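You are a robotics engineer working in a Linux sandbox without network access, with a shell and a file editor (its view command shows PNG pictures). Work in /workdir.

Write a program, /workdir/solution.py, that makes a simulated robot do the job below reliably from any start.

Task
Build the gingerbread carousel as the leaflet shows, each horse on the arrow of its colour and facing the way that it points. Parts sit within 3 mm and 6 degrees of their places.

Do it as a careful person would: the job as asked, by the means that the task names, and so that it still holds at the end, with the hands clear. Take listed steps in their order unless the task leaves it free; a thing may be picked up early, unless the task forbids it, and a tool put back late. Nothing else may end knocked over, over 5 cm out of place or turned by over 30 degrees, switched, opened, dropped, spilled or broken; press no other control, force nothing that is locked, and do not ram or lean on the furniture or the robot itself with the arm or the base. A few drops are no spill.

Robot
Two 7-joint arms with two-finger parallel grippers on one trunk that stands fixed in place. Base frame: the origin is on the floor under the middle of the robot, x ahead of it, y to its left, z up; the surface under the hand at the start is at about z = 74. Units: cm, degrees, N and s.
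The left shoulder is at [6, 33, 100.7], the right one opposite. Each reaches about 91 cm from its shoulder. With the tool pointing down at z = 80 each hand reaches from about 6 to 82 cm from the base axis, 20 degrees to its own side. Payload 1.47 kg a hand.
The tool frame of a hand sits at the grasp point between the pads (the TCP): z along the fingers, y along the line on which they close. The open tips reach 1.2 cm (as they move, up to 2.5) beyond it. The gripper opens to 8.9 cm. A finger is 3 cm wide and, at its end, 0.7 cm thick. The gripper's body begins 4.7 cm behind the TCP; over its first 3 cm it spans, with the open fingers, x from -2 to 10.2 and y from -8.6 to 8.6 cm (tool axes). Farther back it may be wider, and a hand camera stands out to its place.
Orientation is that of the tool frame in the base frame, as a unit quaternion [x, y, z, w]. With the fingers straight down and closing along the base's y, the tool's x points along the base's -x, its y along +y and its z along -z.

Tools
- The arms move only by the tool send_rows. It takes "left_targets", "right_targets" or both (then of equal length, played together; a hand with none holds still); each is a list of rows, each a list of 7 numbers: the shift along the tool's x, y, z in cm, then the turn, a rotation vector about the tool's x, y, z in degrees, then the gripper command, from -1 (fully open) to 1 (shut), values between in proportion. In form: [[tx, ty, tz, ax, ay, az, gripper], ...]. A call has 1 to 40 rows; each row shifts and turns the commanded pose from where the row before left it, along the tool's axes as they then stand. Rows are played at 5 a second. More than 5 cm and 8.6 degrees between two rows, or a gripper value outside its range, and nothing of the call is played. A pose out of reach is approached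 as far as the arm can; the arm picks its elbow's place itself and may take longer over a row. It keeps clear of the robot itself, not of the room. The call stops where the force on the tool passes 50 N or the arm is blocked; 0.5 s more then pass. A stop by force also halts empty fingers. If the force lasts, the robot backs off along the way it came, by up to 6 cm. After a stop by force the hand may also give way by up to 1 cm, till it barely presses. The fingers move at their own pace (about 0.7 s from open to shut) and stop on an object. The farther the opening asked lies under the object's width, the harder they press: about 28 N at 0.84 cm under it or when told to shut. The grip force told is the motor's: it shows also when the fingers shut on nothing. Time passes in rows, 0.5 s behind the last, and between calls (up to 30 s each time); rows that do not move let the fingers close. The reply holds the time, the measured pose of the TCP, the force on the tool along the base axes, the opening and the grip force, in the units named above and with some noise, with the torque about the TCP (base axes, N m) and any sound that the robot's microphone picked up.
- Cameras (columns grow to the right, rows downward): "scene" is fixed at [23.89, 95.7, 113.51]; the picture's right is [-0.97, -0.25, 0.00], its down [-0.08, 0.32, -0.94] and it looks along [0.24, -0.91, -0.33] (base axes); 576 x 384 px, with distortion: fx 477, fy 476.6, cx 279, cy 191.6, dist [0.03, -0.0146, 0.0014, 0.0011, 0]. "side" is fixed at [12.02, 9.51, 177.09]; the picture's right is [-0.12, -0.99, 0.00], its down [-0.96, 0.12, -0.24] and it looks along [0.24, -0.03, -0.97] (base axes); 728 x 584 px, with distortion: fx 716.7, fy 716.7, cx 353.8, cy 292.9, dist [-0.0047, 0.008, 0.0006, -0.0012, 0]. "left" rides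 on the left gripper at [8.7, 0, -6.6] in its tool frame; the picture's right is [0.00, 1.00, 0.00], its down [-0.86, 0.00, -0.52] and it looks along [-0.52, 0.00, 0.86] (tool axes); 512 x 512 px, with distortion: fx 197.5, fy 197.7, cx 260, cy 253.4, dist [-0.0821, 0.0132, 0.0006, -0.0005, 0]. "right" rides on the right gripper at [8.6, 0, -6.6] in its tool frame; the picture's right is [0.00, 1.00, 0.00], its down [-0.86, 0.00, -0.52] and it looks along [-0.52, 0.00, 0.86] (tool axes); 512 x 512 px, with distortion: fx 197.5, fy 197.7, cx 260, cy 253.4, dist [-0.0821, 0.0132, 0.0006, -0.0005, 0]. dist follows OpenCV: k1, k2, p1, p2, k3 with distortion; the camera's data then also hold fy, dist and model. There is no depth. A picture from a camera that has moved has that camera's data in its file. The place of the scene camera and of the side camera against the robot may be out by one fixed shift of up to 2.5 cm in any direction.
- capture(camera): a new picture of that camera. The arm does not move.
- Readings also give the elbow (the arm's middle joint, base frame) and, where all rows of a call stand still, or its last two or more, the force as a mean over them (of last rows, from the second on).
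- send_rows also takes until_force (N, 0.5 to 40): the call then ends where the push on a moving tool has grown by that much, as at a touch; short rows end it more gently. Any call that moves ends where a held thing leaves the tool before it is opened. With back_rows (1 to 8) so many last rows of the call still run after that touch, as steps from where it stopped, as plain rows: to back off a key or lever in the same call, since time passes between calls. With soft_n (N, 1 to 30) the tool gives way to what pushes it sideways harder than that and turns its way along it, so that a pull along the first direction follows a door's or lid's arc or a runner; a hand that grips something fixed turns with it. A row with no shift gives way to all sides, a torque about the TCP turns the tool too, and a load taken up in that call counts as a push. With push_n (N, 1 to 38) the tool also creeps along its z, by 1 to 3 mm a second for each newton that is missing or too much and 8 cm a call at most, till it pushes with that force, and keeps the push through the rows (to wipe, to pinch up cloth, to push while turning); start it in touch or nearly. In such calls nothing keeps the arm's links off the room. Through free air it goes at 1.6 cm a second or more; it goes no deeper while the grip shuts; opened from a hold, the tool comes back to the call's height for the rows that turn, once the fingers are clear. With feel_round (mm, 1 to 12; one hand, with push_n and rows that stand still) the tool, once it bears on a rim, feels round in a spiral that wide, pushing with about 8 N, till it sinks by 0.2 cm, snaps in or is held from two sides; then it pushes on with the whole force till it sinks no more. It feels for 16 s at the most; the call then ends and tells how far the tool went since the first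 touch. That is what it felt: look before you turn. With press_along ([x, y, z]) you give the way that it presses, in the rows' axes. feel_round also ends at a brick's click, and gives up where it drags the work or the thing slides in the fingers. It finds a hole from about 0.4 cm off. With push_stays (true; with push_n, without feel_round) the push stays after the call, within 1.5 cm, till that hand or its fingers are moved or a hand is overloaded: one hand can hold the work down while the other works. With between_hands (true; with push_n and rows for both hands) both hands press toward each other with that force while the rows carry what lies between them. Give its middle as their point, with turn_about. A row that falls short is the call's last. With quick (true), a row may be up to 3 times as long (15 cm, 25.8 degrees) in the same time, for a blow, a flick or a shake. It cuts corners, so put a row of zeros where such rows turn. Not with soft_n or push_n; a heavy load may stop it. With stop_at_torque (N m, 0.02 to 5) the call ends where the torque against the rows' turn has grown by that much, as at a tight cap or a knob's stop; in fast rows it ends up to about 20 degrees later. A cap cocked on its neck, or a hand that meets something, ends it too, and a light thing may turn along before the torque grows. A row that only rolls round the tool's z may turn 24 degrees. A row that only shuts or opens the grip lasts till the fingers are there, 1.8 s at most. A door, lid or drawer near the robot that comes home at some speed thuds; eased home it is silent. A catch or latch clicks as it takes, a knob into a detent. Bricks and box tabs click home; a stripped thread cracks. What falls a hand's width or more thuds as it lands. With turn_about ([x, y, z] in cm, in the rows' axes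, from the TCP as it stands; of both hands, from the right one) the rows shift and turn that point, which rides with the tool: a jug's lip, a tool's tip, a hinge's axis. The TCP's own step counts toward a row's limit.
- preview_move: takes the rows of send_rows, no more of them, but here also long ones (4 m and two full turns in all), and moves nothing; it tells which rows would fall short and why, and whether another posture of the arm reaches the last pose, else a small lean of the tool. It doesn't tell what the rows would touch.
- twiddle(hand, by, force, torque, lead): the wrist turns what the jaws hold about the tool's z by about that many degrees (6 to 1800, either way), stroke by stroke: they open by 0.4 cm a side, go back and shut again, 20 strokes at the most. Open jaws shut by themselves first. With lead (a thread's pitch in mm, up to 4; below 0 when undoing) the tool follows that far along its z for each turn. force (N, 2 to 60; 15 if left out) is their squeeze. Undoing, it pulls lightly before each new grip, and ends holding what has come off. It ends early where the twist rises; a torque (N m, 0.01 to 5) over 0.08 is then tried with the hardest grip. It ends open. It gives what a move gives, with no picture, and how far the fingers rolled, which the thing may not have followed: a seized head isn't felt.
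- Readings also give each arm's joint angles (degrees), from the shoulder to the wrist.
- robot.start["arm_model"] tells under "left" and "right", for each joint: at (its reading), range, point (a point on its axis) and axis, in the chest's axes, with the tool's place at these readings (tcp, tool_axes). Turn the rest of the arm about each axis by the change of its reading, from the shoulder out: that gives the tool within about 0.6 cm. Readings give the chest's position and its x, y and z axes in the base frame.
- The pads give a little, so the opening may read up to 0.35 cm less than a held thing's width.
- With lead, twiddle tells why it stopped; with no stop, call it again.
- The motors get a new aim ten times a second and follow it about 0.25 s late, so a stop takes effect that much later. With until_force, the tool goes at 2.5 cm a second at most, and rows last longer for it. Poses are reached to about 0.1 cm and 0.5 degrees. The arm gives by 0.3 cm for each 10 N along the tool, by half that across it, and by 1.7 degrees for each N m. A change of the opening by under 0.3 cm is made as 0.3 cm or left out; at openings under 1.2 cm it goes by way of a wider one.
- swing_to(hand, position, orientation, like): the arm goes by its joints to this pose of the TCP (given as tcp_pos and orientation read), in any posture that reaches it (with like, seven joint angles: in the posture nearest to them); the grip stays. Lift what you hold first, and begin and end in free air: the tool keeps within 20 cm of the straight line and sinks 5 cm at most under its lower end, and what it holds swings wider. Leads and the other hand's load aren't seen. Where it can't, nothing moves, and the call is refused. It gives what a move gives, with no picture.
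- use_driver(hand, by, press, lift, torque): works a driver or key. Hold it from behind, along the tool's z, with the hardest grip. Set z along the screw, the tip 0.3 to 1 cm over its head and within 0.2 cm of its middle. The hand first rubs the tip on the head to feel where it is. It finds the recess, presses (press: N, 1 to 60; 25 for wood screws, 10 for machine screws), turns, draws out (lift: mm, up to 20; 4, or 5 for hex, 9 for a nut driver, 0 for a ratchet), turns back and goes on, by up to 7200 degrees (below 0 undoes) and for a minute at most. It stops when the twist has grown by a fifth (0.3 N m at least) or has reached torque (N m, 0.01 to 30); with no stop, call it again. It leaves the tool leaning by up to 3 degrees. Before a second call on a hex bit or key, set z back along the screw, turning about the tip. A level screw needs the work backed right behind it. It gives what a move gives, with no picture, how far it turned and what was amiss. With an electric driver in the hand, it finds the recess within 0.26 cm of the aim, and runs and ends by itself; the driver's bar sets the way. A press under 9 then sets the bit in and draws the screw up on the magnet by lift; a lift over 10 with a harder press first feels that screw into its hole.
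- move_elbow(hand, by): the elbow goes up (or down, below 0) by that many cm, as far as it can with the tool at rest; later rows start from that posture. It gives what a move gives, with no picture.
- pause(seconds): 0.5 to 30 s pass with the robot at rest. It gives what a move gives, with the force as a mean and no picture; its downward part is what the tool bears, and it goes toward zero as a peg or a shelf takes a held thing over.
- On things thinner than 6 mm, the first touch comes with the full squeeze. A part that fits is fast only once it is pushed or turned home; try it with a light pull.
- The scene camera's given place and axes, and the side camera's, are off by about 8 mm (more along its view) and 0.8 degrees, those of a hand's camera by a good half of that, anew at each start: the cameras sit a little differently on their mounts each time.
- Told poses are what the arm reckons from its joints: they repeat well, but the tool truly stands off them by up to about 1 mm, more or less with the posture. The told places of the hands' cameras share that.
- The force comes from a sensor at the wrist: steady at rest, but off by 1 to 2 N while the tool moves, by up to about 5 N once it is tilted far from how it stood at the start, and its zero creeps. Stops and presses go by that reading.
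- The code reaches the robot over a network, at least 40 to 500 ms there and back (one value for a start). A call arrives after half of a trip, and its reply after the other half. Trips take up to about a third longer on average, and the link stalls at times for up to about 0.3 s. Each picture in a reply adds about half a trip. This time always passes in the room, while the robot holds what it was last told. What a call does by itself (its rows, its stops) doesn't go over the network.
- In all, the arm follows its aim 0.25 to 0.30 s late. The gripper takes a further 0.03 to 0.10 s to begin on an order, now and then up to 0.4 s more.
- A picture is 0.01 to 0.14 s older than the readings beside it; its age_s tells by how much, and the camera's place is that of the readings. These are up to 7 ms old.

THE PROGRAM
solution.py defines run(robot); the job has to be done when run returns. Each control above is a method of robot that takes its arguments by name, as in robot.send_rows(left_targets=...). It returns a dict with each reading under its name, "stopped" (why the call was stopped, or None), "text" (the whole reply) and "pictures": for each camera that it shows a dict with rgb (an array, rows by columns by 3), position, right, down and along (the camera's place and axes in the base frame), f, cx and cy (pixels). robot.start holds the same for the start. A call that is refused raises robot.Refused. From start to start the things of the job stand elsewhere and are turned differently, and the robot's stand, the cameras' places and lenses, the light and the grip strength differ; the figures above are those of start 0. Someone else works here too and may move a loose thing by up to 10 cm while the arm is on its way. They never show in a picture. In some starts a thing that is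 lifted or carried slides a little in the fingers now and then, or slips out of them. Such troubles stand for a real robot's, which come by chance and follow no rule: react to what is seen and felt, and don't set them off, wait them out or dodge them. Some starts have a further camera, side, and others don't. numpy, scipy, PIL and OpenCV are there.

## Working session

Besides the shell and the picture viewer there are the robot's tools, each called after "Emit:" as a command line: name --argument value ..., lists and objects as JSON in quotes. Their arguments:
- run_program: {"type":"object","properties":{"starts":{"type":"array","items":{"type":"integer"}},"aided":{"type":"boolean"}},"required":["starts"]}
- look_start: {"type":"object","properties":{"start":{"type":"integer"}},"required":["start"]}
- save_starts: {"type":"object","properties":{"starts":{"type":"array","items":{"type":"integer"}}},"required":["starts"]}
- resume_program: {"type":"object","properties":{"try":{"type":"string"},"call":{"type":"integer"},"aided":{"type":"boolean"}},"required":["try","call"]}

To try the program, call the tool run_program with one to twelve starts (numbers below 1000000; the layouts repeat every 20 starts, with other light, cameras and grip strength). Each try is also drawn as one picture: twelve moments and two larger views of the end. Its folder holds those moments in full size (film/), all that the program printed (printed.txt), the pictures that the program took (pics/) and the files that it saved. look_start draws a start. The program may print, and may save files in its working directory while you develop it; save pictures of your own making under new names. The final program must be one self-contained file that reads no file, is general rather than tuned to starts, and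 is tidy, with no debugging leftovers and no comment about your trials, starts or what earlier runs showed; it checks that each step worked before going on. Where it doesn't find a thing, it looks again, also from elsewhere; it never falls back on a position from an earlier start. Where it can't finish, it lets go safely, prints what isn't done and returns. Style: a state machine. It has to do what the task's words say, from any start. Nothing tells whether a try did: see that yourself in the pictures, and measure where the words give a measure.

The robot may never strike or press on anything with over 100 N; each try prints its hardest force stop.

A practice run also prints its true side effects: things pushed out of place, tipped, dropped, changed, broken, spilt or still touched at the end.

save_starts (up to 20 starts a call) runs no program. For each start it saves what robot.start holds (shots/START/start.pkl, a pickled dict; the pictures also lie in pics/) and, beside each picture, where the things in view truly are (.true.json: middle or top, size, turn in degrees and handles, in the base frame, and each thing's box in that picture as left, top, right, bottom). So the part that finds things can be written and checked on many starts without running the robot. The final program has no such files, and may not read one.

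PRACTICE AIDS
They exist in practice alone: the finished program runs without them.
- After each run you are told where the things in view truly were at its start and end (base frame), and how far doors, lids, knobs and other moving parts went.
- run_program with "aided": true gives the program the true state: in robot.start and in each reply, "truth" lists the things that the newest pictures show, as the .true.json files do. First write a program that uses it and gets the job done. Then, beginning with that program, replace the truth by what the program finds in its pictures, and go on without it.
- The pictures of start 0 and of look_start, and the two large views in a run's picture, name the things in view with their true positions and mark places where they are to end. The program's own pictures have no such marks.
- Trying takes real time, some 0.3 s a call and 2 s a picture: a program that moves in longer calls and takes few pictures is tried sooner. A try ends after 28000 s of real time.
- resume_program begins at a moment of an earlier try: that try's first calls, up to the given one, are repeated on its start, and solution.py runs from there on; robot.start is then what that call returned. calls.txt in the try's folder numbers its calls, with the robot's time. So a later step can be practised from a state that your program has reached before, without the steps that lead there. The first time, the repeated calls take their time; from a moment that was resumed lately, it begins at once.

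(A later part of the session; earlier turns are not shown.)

```bash
cd /workdir; ls; cat mk.sh; echo ----; cat dev.py; echo ----; cat devrun.py; echo ----; cat extra.py; echo; wc -l src/*.py
```

```text
a.txt
b.txt
ba0.py
ba1.py
cal0.pkl
cal1.pkl
cal8.pkl
dev.py
devrun.py
devx.py
e1.py
e2.py
e3.py
e4.py
e5.py
e6.py
e7.py
e8.py
e9.py
extra.py
lib.py
mk.sh
pics
runs
shape.py
shots
solution.py
src
src_v6
start0
t.py
t2.py
tr.sh
util.py
v
x1.py
xlib.py
# sh mk.sh [run n state [extra.py]]
cd /workdir; cat src/*.py dev.py devrun.py > solution.py
if [ -n "$2" ]; then python -c "
import pickle,zlib,base64
S=pickle.load(open('runs/$1/states.pkl','rb'))[$2,'$3']
print('STATE=',base64.b64encode(zlib.compress(pickle.dumps(S))))" >> solution.py; fi
[ -f extra.py ] && cat extra.py >> solution.py
python -c "import ast;ast.parse(open('solution.py').read())"
----
import pickle, time
np.set_printoptions(precision=3,suppress=True,linewidth=220)
class Logged:
    def __init__(s,r): s.r=r; s.start=r.start; s.Refused=r.Refused; s.log=[]; s.last=r.start; s.tag=''; s.n=0; s.t0=time.time(); s.lines=[]
    def __getattr__(s,name):
        def call(**kw):
            s.n+=1
            out=getattr(s.r,name)(**kw)
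            if name=='capture':
                p=dict(out['pictures'][kw['camera']]); p.update(tag=s.tag,cam=kw['camera'],n=s.n,read={k:v for k,v in s.last.items() if k not in('pictures','arm_model')}); s.log.append(p)
            elif 't' in out:
                s.last=out; h=kw.get('hand') or ('left' if 'left_targets' in kw else 'right')
                extra={k:v for k,v in kw.items() if k in('until_force','push_n','soft_n','feel_round')}
                s.lines.append(f"#{s.n} t{out['t']:.1f} [{s.tag}] {name} {h} {len(kw.get(h+'_targets',[]))} {extra or ''} {out[h+'_tcp_pos']} {s.err(h,out)} F{out[h+'_force']} o{out[h+'_opening']} g{out[h+'_grip_force']} {(out['stopped'] or '')[:75]} {[l for l in out['text'].split(chr(10)) if 'heard' in l or 'felt' in l] or ''}")
            return out
        return call
    def err(s,h,out):
        j=s.__dict__.get('job')
        if j is None: return ''
        a=j.arms[h=='left']; e=np.add(out[h+'_tcp_pos'],a.offset)-a.aim[:3,3]
        t='e(%.2f %.2f %.2f)'%tuple(e)
        if j.grasp is not None and s.tag.startswith(('enter','sink')): t+=' m(%.2f %.2f %.2f)'%tuple(j.miss()+np.subtract(out[h+'_tcp_pos'],a.readings[h+'_tcp_pos']))
        return t
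    def say(s,*a): s.lines.append('   '+' '.join(map(str,a)))
    def dump(s):
        pickle.dump(s.log,open('log.pkl','wb')); open('trace.txt','w').write('\n'.join(s.lines)+'\n')
----
import traceback, base64, zlib
def snapshot(job):
    d={k:v for k,v in job.__dict__.items() if k not in('robot','arms','arm','parked','parts','part','base_model')}
    arms=[{k:v for k,v in a.__dict__.items() if k not in('robot','readings')} for a in job.arms]
    parts=[{k:v for k,v in p.__dict__.items() if k!='kind'} for p in job.parts]
    return dict(d=d,arms=arms,parts=parts,arm=job.arms.index(job.arm),parked=[job.arms.index(a) for a in job.parked],part=job.parts.index(job.part) if job.part else None,
                colours=[p.kind.name.split()[0] for p in job.parts[:5]],readings={k:v for k,v in job.arms[0].readings.items() if k not in('pictures',)})
def restore(r,S):
    r.start={**S['readings'],**r.start}
    job=Job(r); job.__dict__.update({k:v for k,v in S['d'].items() if not hasattr(Job,k)}); job.base_model=base_model(S['colours']); job.list_parts(S['colours'])
    for a,x in zip(job.arms,S['arms']): a.__dict__.update(x)
    for p,x in zip(job.parts,S['parts']): p.__dict__.update({k:v for k,v in x.items() if k!='seat' or x['placed']})
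    job.arm=job.arms[S['arm']]; job.parked={job.arms[i] for i in S['parked']}; job.part=None if S['part'] is None else job.parts[S['part']]
    return job
def run(robot):
    r=Logged(robot)
    if 'STATE' in globals():
        S=pickle.loads(zlib.decompress(base64.b64decode(STATE))); job=restore(r,S); state=getattr(job,S['state']); r.n=S['n']
    else: job=Job(r); state=job.find_base
    r.job=job
    if 'hook' in globals(): hook(job,r)
    init=Fit.__init__
    names={id(m):n for n,k in KINDS.items() for m in(k.model,k.fine)}
    def fit(s,views,model,guess,slack,*a,**k):
        init(s,views,model,guess,slack,*a,**k); name=names.get(id(model),'base' if len(model)==22 else 'horse')
        if s.support>.35 or not r.tag.startswith(('calib','search')):
            rel=s.pose if job.base is None else inverse(job.base)@s.pose
            r.say('fit',name,f'sup {s.support:.2f} n {s.count}',s.change,'rel',rel[:3,3],f'yaw {yaw_of(rel):.1f} tilt {tilt_of(rel):.1f}')
        if r.log: r.log[-1].setdefault('fits',[]).append(dict(name=name,pose=s.pose,guess=guess,sup=s.support,uv=s.contours[-1].view.project(apply(s.pose,s.contours[-1].points)),w=s.contours[-1].weight,e=s.contours[-1].errors(s.pose)))
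    Fit.__init__=fit
    states={}
    try:
        while state:
            name=state.__name__; r.tag=name+(' '+job.part.kind.name if job.part else ''); t=time.process_time(); n0=len(r.log); S=None
            if job.arm is not None: S=snapshot(job); S.update(state=name,n=r.n); S=pickle.loads(pickle.dumps(S)); states[r.n,name]=S
            try: nxt=state()
            except (Mishap,r.Refused) as e:
                print('Stopped:',e); r.say('MISHAP',e); nxt=job.give_up if name!='give_up' else None
            extra=''
            if name in('enter','sink') and job.grasp is not None: extra=f'miss {job.miss()}'
            if name in('take','line_up','enter') and job.grasp is not None: extra+=f' grasp {unstep(job.grasp@turn("x",180))[:3]} tilt {tilt_of(job.grasp):.1f}'
            if name=='choose' and job.part is not None and hasattr(job,'pick_yaw'): extra=f'{job.part.kind.name} {job.arm.side} {job.pick_yaw:.0f} {job.place_yaw:.0f}'
            if name in('calibrate_cameras','search'): extra=str([(p.kind.name,None if p.pose is None else ((inverse(job.base)@p.pose)[:2,3].round(1).tolist(),round(yaw_of(p.pose)))) for p in job.parts if not p.placed])+str([(unstep(a.mount),a.offset,a.eye_offset) for a in job.arms])+str(job.base[:3,3])
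            r.lines.append(f'== {r.tag} -> {nxt and nxt.__name__} n {r.n} cpu {time.process_time()-t:.1f} {extra}')
            for p in r.log[n0:]: p['ctx']=dict(mounts={a.side:(a.mount,a.eye_offset,a.cast,a.offset) for a in job.arms},base=job.base,grasp=job.grasp,before=S)
            state=nxt
            if 'STOP' in globals() and STOP(job,r,state): break
    except BaseException:
        r.lines.append(traceback.format_exc()); raise
    finally:
        r.dump(); pickle.dump(states,open('states.pkl','wb')); print('real',round(time.time()-r.t0),'s')
----
def hook(job,r):
    ch=Job.choose
    job.script=['drop stick','cone','star','redo star','redo star','unstar','redo cone','redo cone','drop green horse','drop gumdrop','dropbase blue horse']
    def choose(job):
        cur=getattr(job,'cur',None)
        if cur is not None and not cur.placed and not getattr(job,'dropped',0):
            job.parts.remove(cur); job.parts.insert(0,cur); return ch(job)
        if not job.script: return job.finish
        cmd=job.script.pop(0); r.say('SCRIPT',cmd); job.dropped=0; job.cmd=cmd
        name='star' if cmd=='unstar' else cmd.split(' ',1)[1] if cmd.startswith(('drop','redo')) else cmd
        p=next(p for p in job.parts if p.kind.name==name)
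        if p.placed: p.pose=job.base@p.seat; p.placed=False; p.kind.racked=p.kind.racked or 1.6 ; p.tries=0
        job.cur=p; job.parts.remove(p); job.parts.insert(0,p); return ch(job)
    Job.choose=choose
    ca=Job.carry
    def carry(job):
        arm=job.arm
        if job.cmd.startswith('drop') or job.cmd=='unstar':
            k=job.part.kind; start=arm.aim
            xy={'stick':(-4,-20),'green horse':(-3,-30),'gumdrop':(-14,16),'star':(0,24),'blue horse':(-3,-24)}[k.name]
            h=max(start[2,3]+k.racked+2,job.base[2,3]+k.hold+4)
            first=raised(start,h-start[2,3]); last=pose((job.base[0,3]+xy[0],job.base[1,3]+xy[1],h))@pose(-start[:3,3])@start
            arm.move((raised(start,k.racked+.4),.5),(first,2),(last,2))
            if k.name=='star': arm.move((raised(last,job.base[2,3]+k.hold+4-h),2))
            try: arm.grip(k.jaws.clear)
            except Mishap: r.say('BROKE')
            try: arm.move((raised(arm.aim,3),1))
            except Mishap: r.say('BROKE')
            arm.look(); job.dropped=1; job.grasp=None; job.part.pose=None
            return job.choose
        return ca(job)
    Job.carry=carry
    sh=Job.shapes
    def shapes(job,but=None,base=None):
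        return [(m,T) for m,T in sh(job,but,base) if len(m)>1 or m[0].colour is not None or T[2,3]<job.base[2,3]+5]
    Job.shapes=shapes

  157 src/a_head.py
  104 src/b_models.py
  271 src/c_vision.py
  181 src/d_motion.py
  469 src/e_job.py
 1182 total
```

```bash
cd /workdir; cat src/e_job.py
```

```text
# ----------------------------------------------------------------------------------- the job

BASE_HEIGHT = 78.4      # first guess at the base's top; the calibration measures it
BOARD = -3.0            # the board's top, from the base's top


class Kind:
    """What is known of one kind of part. Heights count from its origin, which is at its bottom."""
    waits = BOARD       # the height of its origin at the start, from the base's top
    racked = 0          # how deep it stands in its rack
    host = None         # the kind that it goes onto, if not the base
    sinks = 1.6         # how far it goes down from the first touch of its seat
    floor = 1.7         # the height of what lies under the fingertips when it is seated
    symmetry = 0        # the turn that leaves it the same; 0 if it is round
    sway = 14           # how far it may pivot between the pads
    soft = False        # whether it gives in the grip

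    def __init__(self, name, model, marks, hold, jaws, mate, **traits):
        self.name, self.model, self.marks, self.jaws = name, model, marks, jaws
        self.hold = hold                    # the height of the TCP in the grip
        self.mate = mate                    # the radius of what fits its seat
        self.plain = self.fine = model      # for the search, and for close views
        self.__dict__.update(traits)
        self.points = np.vstack([piece.points for piece in model])
        self.height = self.points[:, 2].max()
        self.radius = np.hypot(*self.points[:, :2].T).max()
        self.flat = self.symmetry >= 180


def slack(level, height, tilt=0, yaw=3):
    return level, level, height, tilt, tilt, yaw


def horse_kind(colour):
    return Kind(colour + ' horse', horse_model(colour), [(colour, 4.3, 0, 0.8), (colour, 4.7, 0.8, 0.3)],
                5.6, Jaws(2.0, 0.9, 0.9, 0.085, 2), 1.5, waits=-2.4, racked=1.2, symmetry=360)


KINDS = {kind.name: kind for kind in (
    Kind('column', COLUMN, [('wafer', z, 0.8, 0.9) for z in (1, 3, 5, 7)] + [('tan', 9.6, 0.8, 0.9), ('wafer', 0, 3, -0.3)],
         8.8, Jaws(5.0, 3.6, 3.5, 0.085, 2), 1.8, plain=PLAIN_COLUMN),
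    Kind('stick', STICK, [('striped', z, radius, share) for z in range(3, 12) for radius, share in ((0, 0.9), (1.6, -1))],
         10.0, Jaws(2.2, 1.0, 1.0, 0.215, 3), 0.5, waits=-1.6, racked=1.6, plain=PLAIN_STICK, fine=STRIPED_STICK),
    Kind('roof', ROOF, [('brown', 0.8, 4.5, 0.8), ('brown', 0.8, 7, 0.8), ('white', 0, 11.5, 0.8)],
         3.3, Jaws(5.4, 4.02, 3.95, 0.18, 2.8), 7.8, sinks=2.0, floor=0.85, symmetry=72, soft=True, plain=PLAIN_ROOF),
    Kind('gumdrop', GUMDROP, [('green', 0.8, 0.4, 0.9), ('green', 1.6, 0, 0.9)],
         2.75, Jaws(3.5, 2.24, 2.08, 0.085, 1.6), 0.55, host='stick', sinks=1.2, floor=0.1, sway=0),
    Kind('cone', CONE, [('tan', 1, 1.6, 0.9), ('tan', 3, 0.8, 0.9), ('tan', 5, 0, 0.9)],
         2.5, Jaws(6.5, 5.22, 4.95, 0.085, 2), 2.05, host='roof', floor=0.15, sway=18),
    Kind('star', STAR, [('yellow', 3.6, 0, 0.9), ('yellow', 3.9, 0.5, 0.6)],
         5.5, Jaws(2.0, 0.8, 0.8, 0.085, 2), 0.26, host='cone', waits=-1.6, racked=1.7, symmetry=180, sway=0))}
BASE_MARKS = [(colour, 0, 6.4, 0.05) for colour in ARROW_COLOURS] + [('brown', 0, 3.4, 0.8)]


class Part:
    """One part. seat is its place in the base's frame; pose is where it was seen to wait (None: unknown)."""

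    def __init__(self, kind, seat):
        self.kind, self.seat, self.pose, self.placed, self.tries = kind, seat, None, False, 0


def rack_shape(kind, T):
    """The top of the rack round a part that waits at T, as a list of (model, pose) pairs."""
    return [([Solid(None, disc(2.2, -0.5, kind.racked, sides=8))], T)] if kind.racked else []


def hand_clearance(tool, opening, points):
    """The least gap between points and the room that the hand sweeps as it comes down to this pose."""
    tip, half = finger_reach(opening), opening / 2
    blocks = [(-1.55, 1.55, half + 0.75, tip), (-1, 1, half + 1.5, tip - 0.8), (-1.4, 1.4, half + 3.3, tip - 4.2),
              (-1.4, 1.4, 5.8 + 0.32 * opening, tip - 5.3), (-3, 3.5, 5.9, -4.7), (-6, 6, 6, -7.3), (3, 10.6, 2.6, -5.8)]
    x, y, z = apply(inverse(tool), points).T
    return min(np.max([back - x, x - front, abs(y) - side, z - low], axis=0).min(initial=9) for back, front, side, low in blocks)


class Job:
    """The state machine: each state is a method that returns the next one."""

    def __init__(self, robot):
        self.robot, readings = robot, dict(robot.start)
        self.arms = [Arm(robot, 'right', readings), Arm(robot, 'left', readings)]
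        self.arm = self.part = self.grasp = self.base = None
        self.parts, self.parked = [], set()

    def run(self):
        state = self.find_base
        while state:
            try:
                state = state()
            except (Mishap, self.robot.Refused) as reason:
                print('Stopped:', reason)
                state = self.give_up if state != self.give_up else None

    # ---- what is where

    def known(self, but=None, base=None):
        """Every part of known place but one, with its pose."""
        base = self.base if base is None else base
        return [(part, base @ part.seat if part.placed else part.pose) for part in self.parts
                if part is not but and (part.placed or part.pose is not None)]

    def shapes(self, but=None, base=None):
        """What may hide a part, as (model, pose) pairs."""
        racks = [shape for part, T in self.known() if not part.placed for shape in rack_shape(part.kind, T)]
        return [(part.kind.model, T) for part, T in self.known(but, base)] + racks

    def obstacles(self, but=None):
        return np.vstack([apply(self.base, disc(10.8, BOARD, -2.5) + disc(9.5, -1, 0))]
                         + [apply(T, part.kind.points) for part, T in self.known(but)])

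    def nearest(self, name):
        """The part of this name whose seat is nearest to that of the present part."""
        return min((part for part in self.parts if part.kind.name == name), key=lambda part: apart(part.seat, self.part.seat))

    def free_height(self):
        """The TCP's height from which an empty hand may swing anywhere."""
        return max(self.obstacles()[:, 2].max(), self.base[2, 3] + 10) + 7.5

    def park(self, arm):
        if arm not in self.parked:
            self.rise(arm)
            y = arm.sign * max(28 if arm.side == 'right' else 45, arm.sign * self.base[1, 3] + 42)
            arm.swing(pointing_down((35, y, self.base[2, 3] + 30), 0))
            self.parked.add(arm)

    def use(self, arm):
        """Gives the room over the table to one arm."""
        self.park(self.arms[1 - self.arms.index(arm)])
        self.parked.discard(arm)
        self.arm = arm

    def rise(self, arm):
        if arm.aim[2, 3] < self.free_height() - 0.5:
            arm.move((arm.within_reach(raised(arm.aim, self.free_height() - arm.aim[2, 3])), 3))

    def travel(self, goal):
        """Takes the empty hand to goal's place and turn, at a height clear of everything."""
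        self.rise(self.arm)
        return self.arm.swing(self.arm.within_reach(raised(goal, max(0, self.free_height() - goal[2, 3]))))

    def recognise(self, views, kind, place):
        """The best pose of a standing part of this kind near a place, and how sure it is (1 at most)."""
        best, rack = (None, -1), rack_shape(kind, pose(place))
        for yaw in np.arange(0, kind.symmetry or 1, 15 if kind.flat else 6):
            found = best_pose(views, kind.plain, upright(place, yaw), level_changes(0.9, 0.3), rack, margin=2)
            best = max(best, found, key=lambda entry: entry[1])
        if best[1] < 0.3:
            return best[0], 0
        fit = Fit(views, kind.model, best[0], slack(0.3, 0.02), rack)
        return fit.pose, best[1] * fit.support

    def refine(self, view, part):
        """Measures a standing part near where it was seen. None if it isn't there."""
        kind, others = part.kind, self.shapes(but=part)
        fit = Fit([view], kind.model, part.pose, slack(0.3, 0.02), others)
        if fit.support < 0.7:
            T, _ = best_pose([view], kind.model, part.pose, level_changes(0.6, 0.15, span(6, 3) if kind.symmetry else [0]), others)
            fit = max(fit, Fit([view], kind.model, T, slack(0.3, 0.02), others), key=lambda fit: fit.support)
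        return fit.pose if fit.support > 0.4 else None

    def spot(self, views):
        """Gives every part of unknown place the best place at which the views show one of its kind."""
        wanted = [part for part in self.parts if part.pose is None and not part.placed]
        for kind in sorted(dict.fromkeys(part.kind for part in wanted), key=lambda kind: -kind.radius):
            found = []
            for place in likely_places(views, kind.marks, self.base[2, 3] + kind.waits, max(2.2, kind.radius)):
                near = sorted((view for view in views if view.shows(view.project(place), 25)),
                              key=lambda view: np.linalg.norm(view.eye - place))[:3]
                if near and self.is_vacant(pose(place)):
                    found.append(self.recognise(near, kind, place))
            found = [T for T, sureness in sorted(found, key=lambda entry: -entry[1]) if sureness > 0.2]
            found = [T for k, T in enumerate(found) if self.is_vacant(T) and all(apart(T, U) > 1.5 for U in found[:k])]
            parts = [part for part in wanted if part.kind is kind]
            for part, T in zip(parts, sorted(found[:len(parts)], key=lambda T: apart(T, self.base))):
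                part.pose = T

    def is_vacant(self, T):
        taken = [(self.base, 10.5)] + [(U, 10 if part.kind.name == 'roof' else 1.6) for part, U in self.known()]
        return all(apart(T, U) > radius for U, radius in taken)

    def carousel_in(self, view):
        """The base's pose as this view shows it, by the roof once that is on. None if it isn't there."""
        roof = self.nearest('roof')
        model, seat = (ROOF, roof.seat) if roof.placed else (self.base_model, np.eye(4))
        others = self.shapes(but=roof if roof.placed else None)
        T, _ = best_pose([view], model, self.base @ seat, level_changes(0.45, 0.15), others)
        fit = Fit([view], model, T, (0.3, 0.3, 0.15, 0.3, 0.3, 0.7), others)
        return fit.pose @ inverse(seat) if fit.support > 0.5 else None

    def seat_in(self, view):
        """Where the present part's origin is to end, as this view shows it. None if the carousel isn't there."""
        base = self.carousel_in(view)
        if base is None:
            return None
        self.base = upright((*base[:2, 3], self.base[2, 3]), yaw_of(base))
        seat = base @ self.part.seat
        if self.part.kind.host:
            host = self.nearest(self.part.kind.host)
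            T = Fit([view], host.kind.model, base @ host.seat, slack(0.15, 0.02, yaw=0.5), self.shapes(host, base)).pose
            seat = upright((*T[:2, 3], seat[2, 3]), yaw_of(seat))
        return seat

    # ---- getting ready

    def find_base(self):
        views = [View(picture) for picture in self.robot.start['pictures'].values()]
        for place in likely_places(views, BASE_MARKS, BASE_HEIGHT, 8)[:3]:
            misfit, base, colours = min((arrow_ring(view, place) for view in views), key=lambda entry: entry[0])
            if misfit < 0.8:
                self.base = base
                self.base_model = base_model(colours)
                self.list_parts(colours)
                return self.calibrate_cameras
        raise Mishap('the base was not found')

    def list_parts(self, colours):
        """The parts in the leaflet's order."""
        seats = [(horse_kind(colour), raised(slot, -1.6)) for colour, slot in zip(colours, SLOTS)]
        seats += [(KINDS['column'], pose((0, 0, -1.6)))] + [(KINDS['stick'], raised(HOLES[k], -1.6)) for k in (1, 2, 0, 3, 4)]
        seats += [(KINDS['roof'], pose((0, 0, 8.0)))] + [(KINDS['gumdrop'], raised(hole, 8.85)) for hole in HOLES]
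        seats += [(KINDS['cone'], pose((0, 0, 8.85))), (KINDS['star'], upright((0, 0, 12.85), 90))]
        self.parts = [Part(kind, seat) for kind, seat in seats]

    def calibrate_cameras(self):
        """Each hand camera sees the base from several sides and heights, which shows how it sits on its mount."""
        overview = []
        for arm in self.arms:
            self.use(arm)
            inward = unit((arm.shoulder[:3, 3] - self.base[:3, 3]) * [1, 1, 0])
            stations, fits = [], []
            for yaw, pitch, roll, back, height in ((120, 0, 0, 6, 26.6), (50, 0, 25, 6, 26.6), (0, -12, 0, 12, 29.6),
                                                   (-50, 0, -25, 6, 26.6), (-160, 25, 0, 0, 26.6)):
                tool = pointing_down((0, 0, 0), arm.heading(self.base) + arm.sign * yaw, pitch, -arm.sign * roll)
                sight = apply(tool, (-0.25, 0, 0.97))
                stations.append(shifted(tool, self.base[:3, 3] + sight * height / sight[2] - apply(tool, CAMERA) + back * inward))
            stations += [pointing_down(self.base[:3, 3] + (0, 0, 8), arm.heading(self.base) + arm.sign * yaw) @ pose((-2, 0, 0)) for yaw in (-110, 50)]
            for station in stations:
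                self.travel(station)
                if arm.aim[2, 3] > station[2, 3] + 0.1:
                    arm.move((station, 2.5))
                view = arm.look()
                T, _ = best_pose([view], self.base_model, self.base, level_changes(3, 0.25, span(3, 3)), margin=2)
                fit = Fit([view], self.base_model, T, (1, 1, 1, 2, 2, 2), reaches=(4, 3, 2, 1.5))
                if fit.support > 0.6:
                    fits.append((view, fit))
            mount, base, misfit = calibrate(fits, self.base)
            if arm is self.arms[0]:
                self.base = base
            arm.adopt([view for view, _ in fits], mount, self.base[:3, 3] - base[:3, 3])
            overview += self.overview(0)
        self.spot(overview)
        return self.choose

    def overview(self, turn_of_hand):
        """Two pictures of the working arm's side of the table."""
        views = []
        for ahead, aside in ((-13, 18), (-1, 30)):
            self.travel(pointing_down(self.base[:3, 3] + (ahead, self.arm.sign * aside, 24), turn_of_hand))
            views.append(self.arm.look())
        return views

    # ---- one part

    def choose(self):
        """Takes the next part, the arm for it, and the hand's turn at both ends."""
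        self.part = part = next((part for part in self.parts if not part.placed), None)
        if part is None:
            return self.finish
        if part.pose is None:
            return self.search
        part.tries += 1
        if part.tries > 6:
            raise Mishap(f'the {part.kind.name} could not be taken to its seat')
        kind, seat, points = part.kind, self.base @ part.seat, self.obstacles(but=part)

        def cost(arm, T, yaw):
            tool = pointing_down(T[:3, 3] + (0, 0, kind.hold), yaw)
            twist, reach = abs(wrap(yaw - arm.heading(T))), apart(T, arm.shoulder)
            return (20 * max(0, 1.0 - hand_clearance(tool, kind.jaws.clear, points)) + twist / 300 + max(0, twist - 150) / 4
                    + max(0, reach - 58) / 3 + max(0, 26 - reach) / 3 + reach / 100)

        plans = []
        for arm in self.arms:
            picks = yaw_of(part.pose) + np.arange(0, 360, 180 if kind.flat else 72 if kind.symmetry else 15)
            pick_costs = [cost(arm, part.pose, yaw) for yaw in picks]
            if kind.symmetry:
                plans += [(price + cost(arm, seat, yaw + turned), arm, yaw, yaw + turned) for price, yaw in zip(pick_costs, picks)
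                          for turned in yaw_of(seat) - yaw_of(part.pose) + np.arange(0, 360, kind.symmetry)]
            else:
                plans += [(min(pick_costs) + cost(arm, seat, yaw), arm, picks[np.argmin(pick_costs)], yaw) for yaw in picks]
        _, arm, self.pick_yaw, self.place_yaw = min(plans, key=lambda plan: plan[0] + 0.3 * (plan[1] is not self.arm))
        self.use(arm)
        return self.approach

    def search(self):
        """Looks for the part from several places."""
        for turn_of_hand in (0, 90, -90):
            for arm in sorted(self.arms, key=lambda arm: arm is not self.arm):
                self.use(arm)
                self.spot(self.overview(turn_of_hand))
                if self.part.pose is not None:
                    return self.choose
        raise Mishap(f'the {self.part.kind.name} was not found')

    def approach(self):
        """Measures the part with the camera straight above it, and again with the fingers just over it."""
        arm, part, kind = self.arm, self.part, self.part.kind
        self.travel(pointing_down(part.pose[:3, 3], self.pick_yaw) @ pose(CAMERA * [-0.8, 0, 0]))
        arm.asked, views, others = kind.jaws.clear, [arm.look()], self.shapes(but=part)
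        seen = self.refine(views[0], part)
        if seen is None:
            part.pose = None
            self.spot(views)
            return self.choose
        self.pick_yaw += wrap(yaw_of(seen) - yaw_of(part.pose))
        over, part.pose = pointing_down(seen[:3, 3] + (0, 0, kind.height + 3.6), self.pick_yaw), seen
        arm.move((raised(over, max(0, self.free_height() - 4 - over[2, 3])), 2.5), (over, 2))
        views.append(arm.look())
        if Fit(views[1:], kind.model, seen, slack(0.15, 0.02), others).support < 0.4:
            return self.choose
        if kind.fine is not kind.model:
            trials = [best_pose(views[1:], kind.fine, seen @ turn('z', yaw), level_changes(0, 1), others) for yaw in range(0, 180, 12)]
            seen = max(trials, key=lambda trial: trial[1])[0]
        part.pose = Fit(views, kind.fine, seen, slack(0.2, 0.06, yaw=8), others).pose
        return self.take

    def take(self):
        arm, part, kind = self.arm, self.part, self.part.kind
        goal = pointing_down(part.pose[:3, 3] + (0, 0, kind.hold), self.pick_yaw)
        if not (arm.lower(goal, 0.5, 4) and arm.pinch(kind.jaws)):
            arm.grip(kind.jaws.clear)
            return self.choose
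        self.grasp = inverse(arm.tool) @ part.pose
        self.grasp[1, 3] = 0
        part.pose = None
        return self.carry

    def holds(self):
        return self.arm.squeeze > 0.7

    def over_seat(self, height):
        """The tool's pose that holds the part at this height over the mouth of its seat."""
        tool = pointing_down((0, 0, 0), self.place_yaw)
        return shifted(tool, (self.base @ self.part.seat)[:3, 3] + (0, 0, self.part.kind.sinks + height) - (tool @ self.grasp)[:3, 3])

    def carry(self):
        """Lifts the part and takes it to where the camera sees its seat, just clear of what stands on the way."""
        arm, kind = self.arm, self.part.kind
        start, goal = arm.aim, self.over_seat(2.5)
        if kind.name == 'roof':
            goal = raised(goal @ pose((-12, 0, 0)), 3)
        points, way = self.obstacles(), goal[:2, 3] - start[:2, 3]
        along = np.clip((points[:, :2] - start[:2, 3]) @ way / (way @ way), 0, 1)
        aside = np.linalg.norm(points[:, :2] - start[:2, 3] - along[:, None] * way, axis=1)
        height = max(points[aside < kind.radius + 3.5, 2].max(initial=0) + kind.hold + 1.5, points[aside < 13, 2].max(initial=0) - 1,
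                     goal[2, 3], start[2, 3] + kind.racked + 2)
        first, last = (raised(T, height - T[2, 3]) for T in (start, goal))
        arm.move((raised(start, kind.racked + 0.4), 0.5), (first, 2), *arm.level_way(first, last, 2))
        if self.holds():
            arm.lower(goal, 0.5, 3)
        self.misses = 0
        return self.line_up if self.holds() else self.lost

    def measure_grasp(self, view, others=()):
        """Measures how the part sits in the fingers: it may have slid along them or pivoted between the pads."""
        kind = self.part.kind
        squeezed = view.tool @ np.diag([1, self.arm.opening / kind.jaws.widest if kind.soft else 1, 1, 1])
        pivot, guess = view.tool @ pose((0, 0, 1.2)), squeezed @ self.grasp
        moved, _ = best_pose([view], kind.fine, guess, lattice([0], [0], np.arange(-0.8, 1.6, 0.1), [0], span(kind.sway, 1), [0]), others, pivot)
        kept = Fit([view], kind.fine, guess, (0.05, 0.05, 0.04, 0.4, 0.5, 1.5), others, pivot)
        moved = Fit([view], kind.fine, moved, (0.06, 0.05, 0.3, 0.4, 2 if kind.sway else 0.5, 1.5), others, pivot)
        fit = moved if moved.met > 1.08 * kept.met + 3 else kept
        grasp = inverse(squeezed) @ fit.pose
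        self.grasp = pose(grasp[:3, 3], Rotation.from_matrix(grasp[:3, :3]))
        view.others.append((kind.model, fit.pose))
        return fit.support

    def line_up(self):
        """Measures the held part and its seat in one picture."""
        arm = self.arm
        view = arm.look()
        if self.measure_grasp(view) < 0.45 and not self.holds():
            return self.lost
        self.seat = self.seat_in(view)
        if self.seat is None:
            raise Mishap('the carousel was not found')
        if apart(self.entry(), arm.aim) > 1:
            arm.move((raised(self.entry(), arm.aim[2, 3] - self.entry()[2, 3]), 1.5))
        return self.enter

    def entry(self):
        """The tool's pose that holds the part upright at the mouth of its seat."""
        kind, yaw = self.part.kind, yaw_of(self.arm.tool @ self.grasp)
        if kind.symmetry:
            yaw += (yaw_of(self.seat) - yaw + kind.symmetry / 2) % kind.symmetry - kind.symmetry / 2
        return upright(self.seat[:3, 3] + (0, 0, kind.sinks), yaw) @ inverse(self.grasp)

    def miss(self):
        """Where the held part's origin is, from the middle of its seat's mouth."""
        return (self.arm.tool @ self.grasp)[:3, 3] - self.seat[:3, 3] - (0, 0, self.part.kind.sinks)

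    def enter(self):
        """Lowers the part a little way into its seat, and looks whether the rim has held it back."""
        arm, kind = self.arm, self.part.kind
        radius, angle = 0.14 * np.ceil(self.misses / 4), np.pi / 2 * self.misses + np.pi / 4 * (self.misses > 4)
        target = np.array([radius * np.cos(angle), radius * np.sin(angle), 0.3])
        start = shifted(self.entry(), target)
        if self.misses or self.miss()[2] < 1:
            arm.move((raised(arm.aim, 1.2 - min(0, self.miss()[2])), 0.5), (raised(start, 0.9), 0.5))
        free = arm.lower(raised(start, 0.2), 0.35, 2.5)
        for _ in range(4):
            free = free and arm.lower(shifted(arm.aim, (target - self.miss()) * [0.8, 0.8, 1]), 0.12, 2.5)
            if np.linalg.norm((target - self.miss())[:2]) < 0.06:
                break
        free = free and arm.lower(raised(arm.aim, -0.6 - self.miss()[2]), 0.07, 2.5)
        support = self.measure_grasp(arm.look(), [(self.base_model[:1], self.base)] + self.shapes())
        highest = self.miss()[2] + kind.mate * np.sin(np.radians(tilt_of(arm.tool @ self.grasp)))
        if free and highest < -0.28 and support > 0.45:
            return self.sink
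        if not self.holds():
            return self.release
        self.misses += 1
        if self.misses > 8:
            raise Mishap(f'the {kind.name} would not go into its seat')
        return self.enter

    def sink(self):
        arm, kind = self.arm, self.part.kind
        room = arm.tool[2, 3] - finger_reach(arm.opening) - self.seat[2, 3] - kind.floor - 0.12
        arm.lower(raised(arm.aim, -min(self.miss()[2] + kind.sinks - 0.05, room)), 0.1, 2.5)
        return self.release

    def release(self):
        arm, part = self.arm, self.part
        if not part.kind.symmetry:
            part.seat = upright(part.seat[:3, 3], yaw_of(arm.tool @ self.grasp) - yaw_of(self.base))
        arm.grip(part.kind.jaws.clear)
        arm.move((raised(arm.aim, part.kind.height - part.kind.hold + 4), 1.2))
        part.placed, self.grasp = True, None
        return self.check

    def check(self):
        part, kind = self.part, self.part.kind
        view = self.arm.look()
        base = self.base if kind.name == 'roof' else self.carousel_in(view)
        if base is None:
            raise Mishap('the carousel was not found')
        others = [(self.base_model[:1], base)] + self.shapes(part, base)
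        fit = Fit([view], kind.fine, base @ part.seat, slack(0.1, 0.2, 1, 2), others)
        if kind.name in ('roof', 'cone'):
            seat = inverse(base) @ fit.pose
            part.seat = upright((*seat[:2, 3], part.seat[2, 3]), yaw_of(seat))
        return self.choose

    def lost(self):
        self.arm.grip(self.part.kind.jaws.clear)
        self.grasp = None
        return self.choose

    def finish(self):
        for arm in self.arms:
            self.park(arm)

    def give_up(self):
        print('Not done:', ', '.join(part.kind.name for part in self.parts if not part.placed))


def run(robot):
    Job(robot).run()
```

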